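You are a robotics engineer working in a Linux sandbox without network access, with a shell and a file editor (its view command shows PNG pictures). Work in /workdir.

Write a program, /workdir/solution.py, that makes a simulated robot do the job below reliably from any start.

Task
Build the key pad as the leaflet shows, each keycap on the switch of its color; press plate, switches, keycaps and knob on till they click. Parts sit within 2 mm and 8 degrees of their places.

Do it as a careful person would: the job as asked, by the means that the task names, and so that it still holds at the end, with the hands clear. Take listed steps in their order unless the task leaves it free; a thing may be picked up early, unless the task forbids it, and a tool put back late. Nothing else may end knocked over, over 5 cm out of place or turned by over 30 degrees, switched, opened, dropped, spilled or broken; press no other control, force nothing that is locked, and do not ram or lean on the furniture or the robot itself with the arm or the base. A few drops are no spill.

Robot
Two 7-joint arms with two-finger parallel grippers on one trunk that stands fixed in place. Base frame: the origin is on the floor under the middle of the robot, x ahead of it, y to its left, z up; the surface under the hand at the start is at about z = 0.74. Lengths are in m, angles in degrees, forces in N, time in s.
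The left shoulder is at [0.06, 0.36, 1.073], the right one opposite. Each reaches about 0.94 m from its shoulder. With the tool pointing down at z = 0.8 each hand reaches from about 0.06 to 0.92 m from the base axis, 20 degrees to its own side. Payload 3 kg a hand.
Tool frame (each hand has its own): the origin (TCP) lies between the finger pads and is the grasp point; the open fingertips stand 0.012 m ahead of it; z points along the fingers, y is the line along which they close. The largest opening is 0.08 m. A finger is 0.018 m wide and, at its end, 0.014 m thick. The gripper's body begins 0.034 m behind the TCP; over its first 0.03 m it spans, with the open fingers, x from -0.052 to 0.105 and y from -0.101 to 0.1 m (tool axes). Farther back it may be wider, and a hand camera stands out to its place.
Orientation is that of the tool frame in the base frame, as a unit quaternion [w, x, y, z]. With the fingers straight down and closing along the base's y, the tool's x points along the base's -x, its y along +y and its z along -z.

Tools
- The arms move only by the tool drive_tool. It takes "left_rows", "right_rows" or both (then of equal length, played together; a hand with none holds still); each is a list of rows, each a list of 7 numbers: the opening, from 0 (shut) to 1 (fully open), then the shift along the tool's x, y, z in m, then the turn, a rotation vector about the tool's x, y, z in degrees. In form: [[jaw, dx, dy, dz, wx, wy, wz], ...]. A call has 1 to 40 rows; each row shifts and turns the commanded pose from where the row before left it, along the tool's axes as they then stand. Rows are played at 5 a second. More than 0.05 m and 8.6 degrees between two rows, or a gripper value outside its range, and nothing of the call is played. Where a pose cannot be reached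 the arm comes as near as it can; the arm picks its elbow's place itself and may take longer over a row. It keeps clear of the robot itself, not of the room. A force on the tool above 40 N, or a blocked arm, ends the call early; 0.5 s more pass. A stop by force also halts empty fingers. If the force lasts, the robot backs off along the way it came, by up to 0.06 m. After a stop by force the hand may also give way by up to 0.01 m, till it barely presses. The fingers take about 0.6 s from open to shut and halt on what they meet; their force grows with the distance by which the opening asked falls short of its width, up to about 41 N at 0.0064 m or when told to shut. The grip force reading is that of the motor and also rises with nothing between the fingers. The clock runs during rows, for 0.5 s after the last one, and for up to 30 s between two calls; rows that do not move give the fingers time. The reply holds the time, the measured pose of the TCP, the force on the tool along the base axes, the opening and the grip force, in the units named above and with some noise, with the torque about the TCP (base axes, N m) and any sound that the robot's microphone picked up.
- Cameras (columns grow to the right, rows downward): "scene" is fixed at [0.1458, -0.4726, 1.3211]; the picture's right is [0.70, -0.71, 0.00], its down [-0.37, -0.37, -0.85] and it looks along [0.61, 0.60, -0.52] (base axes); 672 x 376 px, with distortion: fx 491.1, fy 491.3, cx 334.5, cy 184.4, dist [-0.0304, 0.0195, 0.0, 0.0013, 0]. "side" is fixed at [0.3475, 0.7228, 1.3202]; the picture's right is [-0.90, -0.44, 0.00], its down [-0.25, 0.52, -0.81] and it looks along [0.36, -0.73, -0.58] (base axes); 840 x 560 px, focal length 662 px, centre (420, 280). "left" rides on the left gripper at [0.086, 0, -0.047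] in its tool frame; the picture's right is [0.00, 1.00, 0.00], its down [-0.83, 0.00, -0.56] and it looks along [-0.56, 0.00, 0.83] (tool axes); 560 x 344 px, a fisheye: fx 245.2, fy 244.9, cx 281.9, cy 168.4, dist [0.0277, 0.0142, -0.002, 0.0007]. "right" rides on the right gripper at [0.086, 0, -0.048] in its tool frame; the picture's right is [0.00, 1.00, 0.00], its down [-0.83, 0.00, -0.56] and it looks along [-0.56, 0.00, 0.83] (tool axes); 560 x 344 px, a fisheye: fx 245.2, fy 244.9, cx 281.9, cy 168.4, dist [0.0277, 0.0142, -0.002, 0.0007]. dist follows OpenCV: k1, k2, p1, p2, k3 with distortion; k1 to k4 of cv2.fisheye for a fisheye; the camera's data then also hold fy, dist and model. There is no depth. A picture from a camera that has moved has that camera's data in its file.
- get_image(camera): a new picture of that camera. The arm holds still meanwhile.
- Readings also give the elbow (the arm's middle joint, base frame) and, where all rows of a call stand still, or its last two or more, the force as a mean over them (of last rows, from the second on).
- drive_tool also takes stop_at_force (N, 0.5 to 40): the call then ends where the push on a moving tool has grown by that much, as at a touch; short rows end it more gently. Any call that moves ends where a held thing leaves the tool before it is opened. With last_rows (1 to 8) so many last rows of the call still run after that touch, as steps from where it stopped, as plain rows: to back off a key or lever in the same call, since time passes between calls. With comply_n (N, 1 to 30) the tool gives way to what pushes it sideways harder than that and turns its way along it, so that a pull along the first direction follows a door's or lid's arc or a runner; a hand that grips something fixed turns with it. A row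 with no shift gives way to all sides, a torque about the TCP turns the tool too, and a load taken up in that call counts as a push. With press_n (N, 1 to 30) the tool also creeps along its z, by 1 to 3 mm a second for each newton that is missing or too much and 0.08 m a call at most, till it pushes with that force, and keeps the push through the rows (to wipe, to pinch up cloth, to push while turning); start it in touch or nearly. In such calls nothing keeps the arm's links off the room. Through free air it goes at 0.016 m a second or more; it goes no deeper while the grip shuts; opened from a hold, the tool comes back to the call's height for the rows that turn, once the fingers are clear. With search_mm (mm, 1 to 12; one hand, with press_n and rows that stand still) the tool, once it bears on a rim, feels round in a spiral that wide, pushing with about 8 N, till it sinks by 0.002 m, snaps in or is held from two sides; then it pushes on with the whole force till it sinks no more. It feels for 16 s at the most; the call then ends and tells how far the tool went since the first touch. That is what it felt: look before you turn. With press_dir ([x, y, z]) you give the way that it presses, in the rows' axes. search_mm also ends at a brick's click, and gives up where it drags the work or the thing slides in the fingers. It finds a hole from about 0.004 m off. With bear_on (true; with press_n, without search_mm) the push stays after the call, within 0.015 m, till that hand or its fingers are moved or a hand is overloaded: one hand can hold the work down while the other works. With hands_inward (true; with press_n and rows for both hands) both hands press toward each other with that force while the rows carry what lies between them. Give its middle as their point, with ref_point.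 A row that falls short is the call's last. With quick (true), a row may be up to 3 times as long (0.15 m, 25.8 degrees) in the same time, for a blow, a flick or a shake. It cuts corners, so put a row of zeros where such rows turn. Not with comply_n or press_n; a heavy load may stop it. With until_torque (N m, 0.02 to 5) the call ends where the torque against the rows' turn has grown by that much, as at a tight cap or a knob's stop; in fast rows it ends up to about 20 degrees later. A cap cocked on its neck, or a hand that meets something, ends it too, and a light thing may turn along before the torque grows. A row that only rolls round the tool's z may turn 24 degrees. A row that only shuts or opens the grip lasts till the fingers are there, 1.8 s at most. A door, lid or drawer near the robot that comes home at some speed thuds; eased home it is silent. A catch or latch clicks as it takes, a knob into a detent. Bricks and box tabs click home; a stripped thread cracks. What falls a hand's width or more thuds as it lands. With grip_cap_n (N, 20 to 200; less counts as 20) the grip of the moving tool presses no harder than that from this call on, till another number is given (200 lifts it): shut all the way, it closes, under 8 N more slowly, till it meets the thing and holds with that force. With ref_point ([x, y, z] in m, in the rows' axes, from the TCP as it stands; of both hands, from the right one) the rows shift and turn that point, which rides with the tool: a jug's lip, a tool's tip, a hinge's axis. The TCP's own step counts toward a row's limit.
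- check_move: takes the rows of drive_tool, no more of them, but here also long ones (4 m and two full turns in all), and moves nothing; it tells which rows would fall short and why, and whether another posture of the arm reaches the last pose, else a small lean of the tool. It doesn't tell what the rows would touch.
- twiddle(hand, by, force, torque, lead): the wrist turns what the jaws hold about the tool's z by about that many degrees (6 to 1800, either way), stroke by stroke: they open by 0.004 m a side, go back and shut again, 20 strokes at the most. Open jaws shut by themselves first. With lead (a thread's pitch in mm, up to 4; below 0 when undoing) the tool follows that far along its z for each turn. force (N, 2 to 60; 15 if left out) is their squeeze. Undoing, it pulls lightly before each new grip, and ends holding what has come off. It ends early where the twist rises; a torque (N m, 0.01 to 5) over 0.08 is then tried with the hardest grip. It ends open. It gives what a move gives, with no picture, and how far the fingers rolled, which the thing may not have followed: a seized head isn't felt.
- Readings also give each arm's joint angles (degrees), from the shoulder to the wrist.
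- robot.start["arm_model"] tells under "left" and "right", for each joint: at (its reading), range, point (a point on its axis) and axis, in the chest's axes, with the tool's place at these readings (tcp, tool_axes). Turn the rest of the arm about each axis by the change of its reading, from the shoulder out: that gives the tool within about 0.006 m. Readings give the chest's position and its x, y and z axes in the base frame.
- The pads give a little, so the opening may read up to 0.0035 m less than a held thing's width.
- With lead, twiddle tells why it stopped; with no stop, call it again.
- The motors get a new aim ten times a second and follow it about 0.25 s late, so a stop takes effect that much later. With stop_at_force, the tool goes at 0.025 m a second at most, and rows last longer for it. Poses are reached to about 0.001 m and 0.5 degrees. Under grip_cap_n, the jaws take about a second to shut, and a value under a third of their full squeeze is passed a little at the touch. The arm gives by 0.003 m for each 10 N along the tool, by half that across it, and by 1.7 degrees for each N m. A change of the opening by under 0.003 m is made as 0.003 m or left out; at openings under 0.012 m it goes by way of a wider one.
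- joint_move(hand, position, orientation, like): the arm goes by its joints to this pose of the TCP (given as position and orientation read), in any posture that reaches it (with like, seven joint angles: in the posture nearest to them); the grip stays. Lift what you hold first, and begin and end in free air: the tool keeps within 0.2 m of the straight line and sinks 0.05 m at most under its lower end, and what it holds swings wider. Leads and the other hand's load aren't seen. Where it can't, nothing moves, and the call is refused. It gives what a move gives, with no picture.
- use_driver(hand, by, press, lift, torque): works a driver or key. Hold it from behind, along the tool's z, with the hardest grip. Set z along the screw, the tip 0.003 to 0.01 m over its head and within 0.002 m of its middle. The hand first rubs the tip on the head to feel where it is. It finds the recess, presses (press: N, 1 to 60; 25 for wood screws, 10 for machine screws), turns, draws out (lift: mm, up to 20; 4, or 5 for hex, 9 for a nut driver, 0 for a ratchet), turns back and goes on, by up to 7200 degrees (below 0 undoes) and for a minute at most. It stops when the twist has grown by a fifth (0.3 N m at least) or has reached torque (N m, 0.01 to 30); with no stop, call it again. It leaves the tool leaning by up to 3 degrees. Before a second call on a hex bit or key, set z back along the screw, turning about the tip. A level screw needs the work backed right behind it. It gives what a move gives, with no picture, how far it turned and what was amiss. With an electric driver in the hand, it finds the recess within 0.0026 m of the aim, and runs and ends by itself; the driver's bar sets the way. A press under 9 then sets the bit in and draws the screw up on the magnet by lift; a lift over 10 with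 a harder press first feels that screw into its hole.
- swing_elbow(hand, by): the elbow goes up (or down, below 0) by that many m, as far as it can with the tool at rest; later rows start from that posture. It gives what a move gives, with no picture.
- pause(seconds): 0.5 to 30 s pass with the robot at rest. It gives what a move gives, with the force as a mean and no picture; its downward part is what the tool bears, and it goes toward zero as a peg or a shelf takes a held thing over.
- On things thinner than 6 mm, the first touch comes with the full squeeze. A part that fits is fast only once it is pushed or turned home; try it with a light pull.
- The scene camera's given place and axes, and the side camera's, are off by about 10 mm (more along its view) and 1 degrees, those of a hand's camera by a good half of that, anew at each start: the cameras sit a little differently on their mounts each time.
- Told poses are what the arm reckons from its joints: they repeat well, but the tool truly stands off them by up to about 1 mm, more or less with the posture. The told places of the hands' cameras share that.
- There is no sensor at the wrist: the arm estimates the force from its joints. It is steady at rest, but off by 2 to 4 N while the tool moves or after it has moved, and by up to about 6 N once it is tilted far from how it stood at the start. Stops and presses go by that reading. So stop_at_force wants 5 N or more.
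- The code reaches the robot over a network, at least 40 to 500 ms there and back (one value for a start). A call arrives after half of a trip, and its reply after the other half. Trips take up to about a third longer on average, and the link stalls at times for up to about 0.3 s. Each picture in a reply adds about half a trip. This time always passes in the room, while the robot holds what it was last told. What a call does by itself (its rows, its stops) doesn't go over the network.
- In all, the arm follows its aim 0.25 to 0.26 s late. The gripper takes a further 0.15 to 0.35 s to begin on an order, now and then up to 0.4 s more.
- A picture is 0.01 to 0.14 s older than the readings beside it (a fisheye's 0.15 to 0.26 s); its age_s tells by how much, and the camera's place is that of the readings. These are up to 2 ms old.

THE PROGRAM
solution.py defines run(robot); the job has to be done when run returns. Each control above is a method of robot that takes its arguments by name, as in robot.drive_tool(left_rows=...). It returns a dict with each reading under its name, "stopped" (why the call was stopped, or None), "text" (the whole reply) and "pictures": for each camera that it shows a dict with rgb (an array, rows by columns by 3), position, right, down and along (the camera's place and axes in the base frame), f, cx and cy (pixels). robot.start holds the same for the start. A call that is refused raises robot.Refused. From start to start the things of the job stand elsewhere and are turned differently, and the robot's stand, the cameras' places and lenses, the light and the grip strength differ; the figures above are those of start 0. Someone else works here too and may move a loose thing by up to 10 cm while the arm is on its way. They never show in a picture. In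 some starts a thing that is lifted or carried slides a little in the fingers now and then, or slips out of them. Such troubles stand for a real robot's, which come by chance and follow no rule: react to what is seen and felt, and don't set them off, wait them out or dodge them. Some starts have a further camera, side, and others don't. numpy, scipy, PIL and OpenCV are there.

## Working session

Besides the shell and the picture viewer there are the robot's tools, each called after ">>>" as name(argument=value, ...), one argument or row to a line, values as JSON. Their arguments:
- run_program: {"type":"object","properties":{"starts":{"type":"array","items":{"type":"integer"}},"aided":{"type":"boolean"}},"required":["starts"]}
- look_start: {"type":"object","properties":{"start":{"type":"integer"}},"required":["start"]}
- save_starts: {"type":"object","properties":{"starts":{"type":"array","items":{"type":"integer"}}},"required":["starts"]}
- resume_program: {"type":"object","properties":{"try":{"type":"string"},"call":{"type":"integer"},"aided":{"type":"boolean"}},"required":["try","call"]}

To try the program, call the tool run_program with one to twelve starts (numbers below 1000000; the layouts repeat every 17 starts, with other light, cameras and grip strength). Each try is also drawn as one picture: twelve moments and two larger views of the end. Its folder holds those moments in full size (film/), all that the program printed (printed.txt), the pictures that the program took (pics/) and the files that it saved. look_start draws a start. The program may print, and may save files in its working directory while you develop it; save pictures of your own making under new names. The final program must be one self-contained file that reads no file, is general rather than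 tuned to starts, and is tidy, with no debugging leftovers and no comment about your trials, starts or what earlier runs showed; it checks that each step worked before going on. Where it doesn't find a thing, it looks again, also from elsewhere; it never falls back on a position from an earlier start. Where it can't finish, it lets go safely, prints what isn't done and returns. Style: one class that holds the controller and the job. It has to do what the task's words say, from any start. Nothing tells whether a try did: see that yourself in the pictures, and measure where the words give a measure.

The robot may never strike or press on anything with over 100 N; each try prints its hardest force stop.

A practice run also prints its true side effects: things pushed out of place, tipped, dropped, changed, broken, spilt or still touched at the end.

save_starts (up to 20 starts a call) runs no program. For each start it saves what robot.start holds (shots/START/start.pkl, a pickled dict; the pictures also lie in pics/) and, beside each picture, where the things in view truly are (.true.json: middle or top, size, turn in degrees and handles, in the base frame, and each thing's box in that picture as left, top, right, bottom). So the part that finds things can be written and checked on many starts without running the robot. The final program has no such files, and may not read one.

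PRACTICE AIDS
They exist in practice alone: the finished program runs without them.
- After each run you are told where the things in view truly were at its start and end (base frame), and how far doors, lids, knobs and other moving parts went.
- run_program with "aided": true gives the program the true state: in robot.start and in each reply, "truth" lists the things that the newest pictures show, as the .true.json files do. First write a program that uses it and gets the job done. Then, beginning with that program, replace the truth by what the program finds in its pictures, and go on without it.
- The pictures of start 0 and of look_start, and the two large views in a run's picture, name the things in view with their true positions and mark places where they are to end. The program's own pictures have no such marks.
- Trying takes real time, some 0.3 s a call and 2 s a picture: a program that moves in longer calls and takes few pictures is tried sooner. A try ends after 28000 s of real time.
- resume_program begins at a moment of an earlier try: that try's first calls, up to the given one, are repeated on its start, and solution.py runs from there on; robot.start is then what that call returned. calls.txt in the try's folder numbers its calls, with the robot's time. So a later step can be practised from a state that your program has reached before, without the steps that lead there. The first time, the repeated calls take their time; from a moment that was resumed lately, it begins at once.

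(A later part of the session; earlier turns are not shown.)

```bash
cd /workdir; ls; ls runs | tail -20; wc -l src/*.py; cat mk.sh
```

```text
__pycache__
dev
mk.sh
pics
runs
shots
solution.py
src
start0
v
020_start3
021_start1
021_start10
021_start15
021_start16
021_start4
021_start7
022_start0
022_start5
023_start0
023_start5
024_start0
024_start4
024_start7
025_start4
026_start4
027_start0
027_start4
028_start0
028_start4
  462 src/a_geom.py
   91 src/b_search.py
  120 src/c_parts.py
  135 src/d_space.py
  138 src/e_move.py
  212 src/f_look.py
  308 src/g_grasp.py
   72 src/h_job.py
    6 src/z_run.py
 1544 total
#!/bin/bash
# mk.sh [dev files]: builds solution.py from src (+ dev files)
cd /workdir; if [ $# -gt 0 ]; then cat src/[a-y]_*.py dev/logged.py "$@" > solution.py; else cat src/[a-z]_*.py > solution.py; fi; python3 -m py_compile solution.py && wc -l solution.py
```

```bash
cd /workdir; cat src/a_geom.py
```

```text
"""Builds the key pad: circuit board, plate, six switches, six keycaps and the knob.

Lengths are in metres; angles are in degrees unless they are parts of a rotation vector.
A body's frame has z up and its origin in the middle of its underside; for the board and
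the plate it lies in the top face, with x toward the knob.
"""
from copy import copy
from itertools import product
from types import SimpleNamespace as Record

import cv2
import numpy as np
from scipy.signal import fftconvolve
from scipy.spatial.transform import Rotation

MM = 1e-3
UP = np.array([0.0, 0.0, 1.0])
TOOL_DOWN = np.diag([-1.0, 1.0, -1.0])

# The kit.
KEYS = np.array([[x, y, 0] for y in (15, -15) for x in (-39, -13, 13)]) * MM
SHAFT = np.array([46, 0, 0]) * MM
POSTS = np.array([[x, y, 0] for x in (-59, 59) for y in (-22, 22)]) * MM
# Stacked tapers: (width at the foot, width at the top, z of the foot, z of the top), in mm.
TAPERS = {"switch": [(15.6, 15.6, 5.0, 6.0), (14.8, 12.4, 6.0, 11.0)],
          "keycap": [(18.0, 18.0, 0.0, 5.0), (18.0, 14.5, 5.0, 9.9)]}
# The switch's black housing and its white stem, likewise.
HOUSING, STEM = (12.6, 13.8, 0.0, 5.0), (4.4, 4.4, 11.0, 15.0)
HEART = {"switch": 8 * MM, "keycap": 5 * MM, "knob": 8.2 * MM}
# The colours: lowest hue, highest hue, least saturation.
HUES = {"red": (-25, 11, 0.22), "orange": (11, 35, 0.31), "yellow": (35, 75, 0.31), "green": (100, 165, 0.28),
        "blue": (200, 248, 0.18), "purple": (248, 315, 0.14)}
# In mm: the base's length, width, height and fillet; the width and height of the brass on its posts,
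# bare and with the board on; the knob's top radius, height and side radius; a tray's size.
BASE_SHAPE = (146.0, 73.9, 14.5, 5.7)
FLANGE, COLLAR = (11.3, 17.8), (8.0, 20.0)
KNOB_SHAPE = (10.3, 16.0, 10.4)
TRAY_SHAPE = (209.2, 179.2, 9.2)
TABLE = 0.74
LEAFLET_LEAN = np.radians(30)

# Where to look for things: the middle of the table, the span round it and the step.
ROOM = (np.array([0.68, 0, TABLE]), (0.36, 0.6), 3 * MM)
LEVELS = {"leaflet": 0, "base": 0, "board": 15 * MM, "plate": 19 * MM}

# For each kind of part, in mm: its width between the fingers; the z of its widest place; how far
# beyond that the fingertips may go when it is to be fitted; the z of its seat over the base's
# underside; how high over the seat it is clear of it; and how high over it it has found its way in.
FITS = {kind: Record(width=width * MM, waist=waist * MM, depths=np.array(depths) * MM, seat=seat * MM,
                     clear=clear * MM, caught=caught * MM)
        for kind, width, waist, depths, seat, clear, caught in (
            ("board", 58, -1, (3.6, 2.6, 1.6, 0.8), 20, 15, 1.7),
            ("plate", 58, -1.5, (4.5, 3.5, 2.5, 1.2), 25, 11, 3.2),
            ("switch", 15.6, 5.5, (-0.9,), 20, 7.5, 2.9),
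            ("keycap", 18, 3.5, (0.3,), 31.6, 7, 2.6),
            ("knob", 20.8, 8, (2.0, 0.0, -3.0), 29, 14.5, 11.0))}

# The robot: fingertips beyond the TCP, widest opening, longest span from shoulder to wrist.
TIP = 12.3 * MM
OPENING = 0.08
STRETCH = 0.702
LEANS = (-22, 42)
ROLL = 12
PARK = np.array([0.45, 0.45, 1.1])
# The most steps that are spent on one part.
PATIENCE = 30


# ---------------------------------------------------------------------------- geometry

def rot(axis, degrees):
    return Rotation.from_euler(axis, degrees, degrees=True).as_matrix()


def turn(vector):
    return Rotation.from_rotvec(vector).as_matrix()


def turn_of(matrix):
    return Rotation.from_matrix(matrix).as_rotvec()


def yaw_of(matrix):
    return heading(matrix[:, 0])


def heading(way):
    return np.degrees(np.arctan2(way[1], way[0]))


def tilt_of(matrix):
    return np.degrees(np.arccos(np.clip(matrix[2, 2], -1, 1)))


def wrap(degrees, period=360):
    return (degrees + period / 2) % period - period / 2


def norm(v):
    return np.linalg.norm(v, axis=-1)


def unit(v):
    return v / (norm(v)[..., None] + 1e-12)


def body(kind, p, R=np.eye(3), colour=None):
    """A thing with a pose. Its load is what is fixed to it, given in its frame."""
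    return Record(kind=kind, p=np.array(p, float), R=np.array(R, float), colour=colour, score=0.0, edges=0, load=[],
                  name=f"{colour} {kind}" if colour else kind)


def placed(thing, frame):
    """A copy of a body that is given in a frame, in the axes that the frame is given in."""
    return body(thing.kind, frame.p + frame.R @ thing.p, frame.R @ thing.R, thing.colour)


def relative(thing, frame):
    """A copy of a body, given in a frame."""
    return body(thing.kind, (thing.p - frame.p) @ frame.R, frame.R.T @ thing.R, thing.colour)


def raised(pose, height):
    return body(pose.kind, pose.p + height * UP, pose.R, pose.colour)


def with_load(thing):
    return [thing] + [placed(part, thing) for part in thing.load]


def slab(x, y, z0, z1, at=(0, 0)):
    return (at[0] - x, at[1] - y, z0), (at[0] + x, at[1] + y, z1)


# The boxes (mm) that a body fills.
BULK = {"table": [slab(1500, 1500, -100, 0)],
        "tray": [slab(104.6, 89.6, 0, 4)] + [slab(2.3, 89.6, 0, 9.2, (s * 102.3, 0)) for s in (-1, 1)]
                + [slab(104.6, 2.3, 0, 9.2, (0, s * 87.3)) for s in (-1, 1)],
        "base": [slab(73, 37, 0, 14.5)] + [slab(3, 3, 14.5, 29, post / MM) for post in POSTS],
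        "board": [slab(66, 29, -2, 0), slab(7, 7, 0, 7, SHAFT / MM), slab(3, 3, 7, 21, SHAFT / MM)],
        "plate": [slab(66, 29, -3, 0)],
        "switch": [slab(7.8, 7.8, 0, 11), slab(2.2, 2.2, 11, 15)],
        "keycap": [slab(9, 9, 0, 9.9)],
        "knob": [slab(10.2, 10.2, 0, 16.5)]}


def box(frame, low, high):
    """A box given by two corners (mm) in a frame: its middle, its axes and its half sizes."""
    low, high = np.array(low) * MM, np.array(high) * MM
    return frame.p + frame.R @ ((low + high) / 2), frame.R, np.abs(high - low) / 2


def boxes_of(*things):
    boxes = []
    for thing in things:
        if thing.kind == "leaflet":
            sheet = body("sheet", thing.p, thing.R @ turn([-LEAFLET_LEAN, 0, 0]))
            boxes += [box(sheet, (-215, -4, 0), (215, 10, 300)), box(sheet, (-215, 0, 0), (215, 110, 200))]
        else:
            boxes += [box(thing, *corners) for corners in BULK[thing.kind]]
    return boxes


def stack(boxes):
    return tuple(np.array(column) for column in zip(*boxes))


def hidden(eye, points, boxes):
    """Which points the boxes hide from the eye; a box that is only grazed hides nothing."""
    if not boxes:
        return np.zeros(len(points), bool)
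    middles, R, half = stack(boxes)
    half = half - 0.5 * MM
    start, way = ((eye - middles)[:, None] @ R), (points - eye) @ R + 1e-12
    a, b = (-half[:, None] - start) / way, (half[:, None] - start) / way
    enter, leave = np.minimum(a, b).max(2), np.maximum(a, b).min(2)
    return ((enter < leave) & (enter < 1 - MM / norm(points - eye)) & (leave > 0)).any(0)


def blinds(tool, opening):
    """The boxes of the gripper that stand in its camera's view."""
    g = opening / 2 / MM
    return [box(tool, *slab(33, 102, -100, -33))] + [
        box(tool, (-w, s * (g + a), z0), (w, s * (g + b), z1)) for s in (-1, 1)
        for w, a, b, z0, z1 in ((10.5, 0, 15.5, -8.5, 13.5), (12.5, 5.5, 32, -40, -6))]


# ---------------------------------------------------------------------------- cameras

def make_view(picture):
    """A picture with its camera; 'light' is the picture in linear brightness."""
    u, _, vt = np.linalg.svd(np.array([picture["right"], picture["down"], picture["along"]], float).T)
    rgb = np.asarray(picture["rgb"], np.float32) / 255
    view = Record(told_p=np.array(picture["position"], float), told_R=u @ vt, rgb=rgb,
                  f=np.array([picture["f"], picture.get("fy", picture["f"])]),
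                  c=np.array([picture["cx"], picture["cy"]]),
                  k=np.array(picture.get("dist", np.zeros(5)), float),
                  fisheye=picture.get("model") == "fisheye",
                  light=cv2.GaussianBlur(rgb ** 2.2, (0, 0), 0.6), blocks=[], features={})
    set_mount(view, np.zeros(6))
    return view


def set_mount(view, mount):
    """Corrects the camera's told place by a shift and a turn in its own axes."""
    view.p = view.told_p + view.told_R @ mount[:3]
    view.R = view.told_R @ turn(mount[3:])


def project(view, points):
    q = (np.asarray(points) - view.p) @ view.R
    k = view.k
    if view.fisheye:
        r = np.hypot(q[..., 0], q[..., 1]) + 1e-12
        t = np.arctan2(r, q[..., 2])
        s = t * t
        flat = q[..., :2] * (t * (1 + s * (k[0] + s * (k[1] + s * (k[2] + s * k[3])))) / r)[..., None]
    else:
        depth = np.maximum(q[..., 2], 1e-3)
        x, y = np.clip(q[..., 0] / depth, -2, 2), np.clip(q[..., 1] / depth, -2, 2)
        s = x * x + y * y
        g = np.maximum(1 + s * (k[0] + s * (k[1] + s * k[4])), 0.8)
        flat = np.stack([x * g + 2 * k[2] * x * y + k[3] * (s + 2 * x * x),
                         y * g + k[2] * (s + 2 * y * y) + 2 * k[3] * x * y], -1)
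    return flat * view.f + view.c


def in_picture(view, uv, margin=4):
    rows, cols = view.rgb.shape[:2]
    ok = (uv[..., 0] > margin) & (uv[..., 0] < cols - margin) & (uv[..., 1] > margin) & (uv[..., 1] < rows - margin)
    if view.fisheye:
        ok &= norm((uv - view.c) / view.f) < 1.12 - margin / view.f[0]
    return ok


def sample(image, uv):
    """The image's values at an array of pixel positions, rows by columns by 2."""
    return cv2.remap(image, uv.astype(np.float32), None, cv2.INTER_CUBIC, borderMode=cv2.BORDER_REPLICATE)


# ---------------------------------------------------------------------------- fitting edges

def square(middle, width, depth, z, count, share=0.7):
    """Points along the sides of a level rectangle (mm), with their outward normals."""
    points, normals = [], []
    for n, a, b in (((1, 0), width, depth), ((-1, 0), width, depth), ((0, 1), depth, width), ((0, -1), depth, width)):
        along = np.linspace(-share, share, count)[:, None] * b / 2 * np.array([-n[1], n[0], 0])
        points.append(middle + (along + np.array([n[0] * a / 2, n[1] * a / 2, z])) * MM)
        normals.append(np.tile([n[0], n[1], 0.0], (count, 1)))
    return np.vstack(points), np.vstack(normals)


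def ring(middle, radius, z, count):
    a = np.arange(count) * 2 * np.pi / count
    normals = np.c_[np.cos(a), np.sin(a), 0 * a]
    return middle + (radius * normals + z * UP) * MM, normals


def join(pieces):
    return tuple(np.concatenate(column) for column in zip(*pieces))


def level_edges(points, normals, keep=slice(None)):
    """Level edges as (points, tangents, the way out of the body)."""
    return points[keep], np.cross(UP, normals)[keep], normals[keep]


def taper_corners(foot, top, z0, z1):
    signs = np.array([[1, -1], [1, 1], [-1, 1], [-1, -1]]) / 2
    return np.r_[np.c_[signs * foot, [z0] * 4], np.c_[signs * top, [z1] * 4]] * MM


def taper_outline(eye, corners, count=7):
    """The edges of a square taper that lie on its outline as seen from the eye."""
    low, high = corners[:4], corners[4:]
    sides = unit(np.cross(np.roll(low, -1, 0) - low, high - low))
    edges = []
    for i in range(4):
        j = (i + 1) % 4
        edges += [(low[i], low[j], sides[i], -UP), (high[i], high[j], sides[i], UP),
                  (low[j], high[j], sides[i], sides[j])]
    pieces = [(np.zeros((0, 3)),) * 3]
    for a, b, n1, n2 in edges:
        if (n1 @ (eye - a) > 0) != (n2 @ (eye - a) > 0) and norm(b - a) > 2.5 * MM:
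            steps = np.linspace(0.15, 0.85, count) if norm(b - a) > 9 * MM else np.linspace(0.3, 0.7, 3)
            points = a + steps[:, None] * (b - a)
            pieces.append((points, np.tile(unit(b - a), (len(steps), 1)), np.tile(n1 + n2, (len(steps), 1))))
    return join(pieces)


def edges_of(thing, view):
    """The edges of a body that a view shows well, by cue: {cue: (points, tangents, ways out)}."""
    eye = (view.p - thing.p) @ thing.R

    def away(points, normals):
        return ((eye - points) * normals).sum(1) < 0

    if thing.kind == "plate":
        filled = [part.p for part in thing.load if part.kind != "board"]
        holes = [square(middle, size, size, 0, 4, 0.6) for middle, size in zip([*KEYS, SHAFT], [14.3] * 6 + [14.7])
                 if all(norm((middle - p)[:2]) > 5 * MM for p in filled)]
        points, normals = join([square(0 * UP, 132, 58, 0, 20, 0.9)] + [(p, -n) for p, n in holes])
        return {"bright": level_edges(points, normals, away(points, normals))}
    if thing.kind == "board":
        middles = KEYS * [0.996, 0.994, 0] - [0.15 * MM, 0, 0]
        return {"line": level_edges(*join([square(k, 11.93, 11.93, 0.4, 4, 0.6) for k in middles]))}
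    if thing.kind == "base":
        length, width, height, fillet = BASE_SHAPE
        brass, level = COLLAR if thing.load else FLANGE
        points, normals = square(0 * UP, length - 2 * fillet, width - 2 * fillet, height - fillet, 24, 0.85)
        beyond = away(points, normals)
        graze = np.cross(np.cross(UP, normals), points - eye)
        points = points + unit(graze) * np.sign((graze * normals).sum(1))[:, None] * fillet * MM
        rings, out = join([ring(post, brass / 2, level, 20) for post in POSTS])
        behind = (unit((rings - eye) * [1, 1, 0]) * out).sum(1) > 0.6
        return {"dark": level_edges(points, normals, beyond),
                "brass": level_edges(rings, out, ~behind)}
    if thing.kind == "tray":
        points, normals = square(0 * UP, *TRAY_SHAPE, 24, 0.88)
        return {"grey": level_edges(points, normals, away(points, normals))}
    if thing.kind == "leaflet":
        points, normals = square(np.array([0, 148.5, 0]) * MM, 420, 297, 0, 40, 0.96)
        sheet = turn([np.pi / 2 - LEAFLET_LEAN, 0, 0]).T
        return {"grey": tuple(column @ sheet for column in level_edges(points, normals, points[:, 1] < 0.1))}
    if thing.kind == "knob":
        radius, height, side = KNOB_SHAPE
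        rim = level_edges(*ring(0 * UP, radius, height if eye[2] > HEART["knob"] else 0.5, 40))
        pieces, reach = [tuple(column[away(rim[0], rim[2])] for column in rim)], np.hypot(*eye[:2])
        if reach > 2 * side * MM:
            for sign in (-1, 1):
                a = np.arctan2(eye[1], eye[0]) + sign * np.arccos(side * MM / reach)
                out = np.tile([np.cos(a), np.sin(a), 0], (6, 1))
                pieces.append(((out * side + np.outer(np.linspace(4, 14, 6), UP)) * MM, np.tile(UP, (6, 1)), out))
        return {"any": join(pieces)}
    tapers = [taper_corners(*taper) for taper in TAPERS[thing.kind]]
    hulls = [cv2.convexHull(project(view, corners @ thing.R.T + thing.p).astype(np.float32)) for corners in tapers]
    pieces, frame = [], body("frame", 0 * UP)
    for corners, other in zip(tapers, hulls[::-1]):
        edges = taper_outline(eye, corners)
        uv = project(view, edges[0] @ thing.R.T + thing.p)
        keep = np.array([cv2.pointPolygonTest(other, (float(u), float(v)), True) < 0.1 for u, v in uv], bool)
        if thing.kind == "switch":
            keep &= ~hidden(eye, edges[0], [box(frame, *slab(3.7, 3.7, 10, 16.5)), box(frame, *slab(7.6, 7.6, -1, 5))])
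        pieces.append(tuple(column[keep] for column in edges))
    return {"colour": join(pieces)}


def painted(view, colour):
    """The saturation of those pixels that have the hue of a colour."""
    if colour not in view.features:
        hue, vivid, value = cv2.split(cv2.cvtColor(cv2.GaussianBlur(view.rgb, (0, 0), 0.7), cv2.COLOR_RGB2HSV))
        low, high, _ = HUES[colour]
        view.features[colour] = ((hue - low) % 360 < high - low) * np.maximum(vivid - 0.012 / (value + 1e-3), 0)
    return view.features[colour]


def inner_colour(thing, view):
    """The colour that a switch or keycap has in a view, as a unit vector."""
    z = TAPERS[thing.kind][-1][3]
    points = np.vstack([ring(0 * UP, 5, z, 12)[0], ring(0 * UP, 6, z - 4, 12)[0]])
    uv = project(view, points @ thing.R.T + thing.p)[None]
    weights = np.maximum(sample(painted(view, thing.colour), uv)[0], 0.01) ** 2
    return unit(weights @ unit(np.maximum(sample(view.light, uv)[0], 1e-5)))


def find_edges(view, uv, normals, cue, reach, colour=None):
    """Searches along each normal for the edge; gives its offset (px) and how clear it is (0 to 1)."""
    steps = np.arange(-reach - 2.5, reach + 2.51, 0.25)
    across = np.c_[-normals[:, 1], normals[:, 0]][:, None]
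    line = uv[:, None] + steps[None, :, None] * normals[:, None]
    light = np.maximum(sum(sample(view.light, line + o * across) for o in (-0.9, 0, 0.9)) / 3, 0)
    if cue == "colour" and reach <= 2:
        value = np.einsum("nsc,nc->ns", light, unit(light[:, 2:9].mean(1) - light[:, -9:-2].mean(1)))
    elif cue in ("colour", "brass"):
        light = np.sqrt(light)
        colour = unit(np.sqrt([1.0, 0.45, 0.06] if cue == "brass" else colour))
        outside = unit(light[:, -5:].mean(1) + 0.05)
        apart = colour - outside * (outside @ colour)[:, None]
        value = np.einsum("nsc,nc->ns", light, apart / np.maximum(norm(apart), 0.15)[:, None])
    elif cue == "grey":
        value = light[..., 0] - light[..., 1] * (light[:, -5:, 0].sum(1) / (light[:, -5:, 1].sum(1) + 1e-6))[:, None]
        if reach > 2:
            value *= light[..., 1].mean(1, keepdims=True) / (light[..., 1] + 0.01)
    else:
        value = light.mean(2)
    if cue == "line":
        strength = value[:, 10:-10] - (value[:, :-20] + value[:, 20:]) / 2
    else:
        strength = (value[:, :-8] - value[:, 8:])[:, 6:-6]
        strength = {"dark": -strength, "any": np.abs(strength)}.get(cue, strength)
    offsets, rows = steps[10:-10], np.arange(len(uv))
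    best = np.clip((strength * (1 - 0.4 * (offsets / reach) ** 2)).argmax(1), 1, len(offsets) - 2)
    for _ in range(3):
        best = np.clip(best + (strength[rows, best + 1] > strength[rows, best]).astype(int)
                       - (strength[rows, best - 1] > strength[rows, best]), 1, len(offsets) - 2)
    a, b, c = (strength[rows, best + d] for d in (-1, 0, 1))
    shift = np.clip(0.5 * (a - c) / np.minimum(a - 2 * b + c, -1e-9), -1, 1)
    level = light.mean(2)[rows, best + 10]
    clear = np.clip(b / ({"any": 0.12, "grey": 0.1, "colour": 0.2, "brass": 0.2}.get(cue, 0.3) * level + 0.003) - 0.15, 0, 1)
    return offsets[best] + 0.25 * shift, clear * (b >= np.maximum(a, c))


def observe(thing, view, reach, others=()):
    """Matches the edges of a body and of what lies on it in a view: (points of the body, normals, pixels, weights)."""
    pieces = [(np.zeros((0, 3)), np.zeros((0, 2)), np.zeros((0, 2)), np.zeros(0))]
    parts = with_load(thing)
    for part in [thing] + [part for part in parts[1:] if part.kind in TAPERS or thing.kind == "base"]:
        blocks = view.blocks + boxes_of(*(other for other in [*parts, *others] if other is not part))
        for cue, (points, tangents, ways) in edges_of(part, view).items():
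            world = points @ part.R.T + part.p
            uv = project(view, world)
            keep = in_picture(view, uv) & ~hidden(view.p, world, blocks)
            if not keep.any():
                continue
            world, uv = world[keep], uv[keep]
            tangents = project(view, world + tangents[keep] @ part.R.T * 1e-4) - uv
            normals = unit(np.c_[tangents[:, 1], -tangents[:, 0]])
            normals *= np.sign(((project(view, world + ways[keep] @ part.R.T * 1e-4) - uv) * normals).sum(1))[:, None]
            colour = inner_colour(part, view) if cue == "colour" else None
            offsets, clear = find_edges(view, uv, normals, cue, reach, colour)
            pieces.append(((world - thing.p) @ thing.R, normals, uv + offsets[:, None] * normals, clear))
    return join(pieces)


def fit(things, views, slack, others=(), reaches=(5, 3, 2, 1.5), mount=None):
    """Moves bodies until their edges lie on those in the views.

    slack says how far the first poses may be off: x, y, z in mm, then degrees about these
    axes. The others may hide edges. A mount that is given is refined along with the poses.
    Each body gets a score: the share of its visible edges that were found where they belong.
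    """
    own = np.r_[np.array(slack[:3]) * MM, np.radians(slack[3:])]
    sigma = np.r_[np.tile(own, len(things)), np.r_[[8 * MM] * 3, [0.015] * 3] * (mount is not None)] + 1e-7
    total = np.r_[np.zeros(6 * len(things)), np.zeros(6) if mount is None else mount]
    for reach in reaches:
        matches = [(i, view, observe(thing, view, reach, others)) for i, thing in enumerate(things) for view in views]
        for _ in range(4):
            hessian, slope = np.diag(sigma ** -2), total / sigma ** 2
            found, seen = np.zeros(len(things)), np.zeros(len(things))
            for i, view, (points, normals, pixels, clear) in matches:
                arms = points @ things[i].R.T
                world = arms + things[i].p
                uv, *near = project(view, world + 1e-5 * np.eye(4, 3, -1)[:, None])
                error = ((uv - pixels) * normals).sum(1)
                pull = ((near - uv) * normals).sum(2).T * 1e5
                rows = np.zeros((len(error), len(total)))
                rows[:, 6 * i:6 * i + 6] = np.c_[pull, np.cross(arms, pull)]
                rows[:, -6:] = -np.c_[pull @ view.told_R, np.cross(world - view.p, pull) @ view.R]
                weight = clear / (1 + (error / (0.3 * reach)) ** 2) / (0.35 * reach) ** 2
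                hessian += rows.T @ (rows * weight[:, None])
                slope += rows.T @ (weight * error)
                found[i] += ((np.abs(error) < 0.8) & (clear > 0.2)).sum()
                seen[i] += len(error)
            step = -sigma * np.linalg.solve(hessian * np.outer(sigma, sigma), slope * sigma)
            total += step
            for i, (thing, change) in enumerate(zip(things, step[:-6].reshape(-1, 6))):
                thing.p, thing.R = thing.p + change[:3], turn(change[3:]) @ thing.R
                thing.score, thing.edges = found[i] / max(seen[i], 8), int(found[i])
            if mount is not None:
                mount[:] = total[-6:]
                for view in views:
                    set_mount(view, mount)
```

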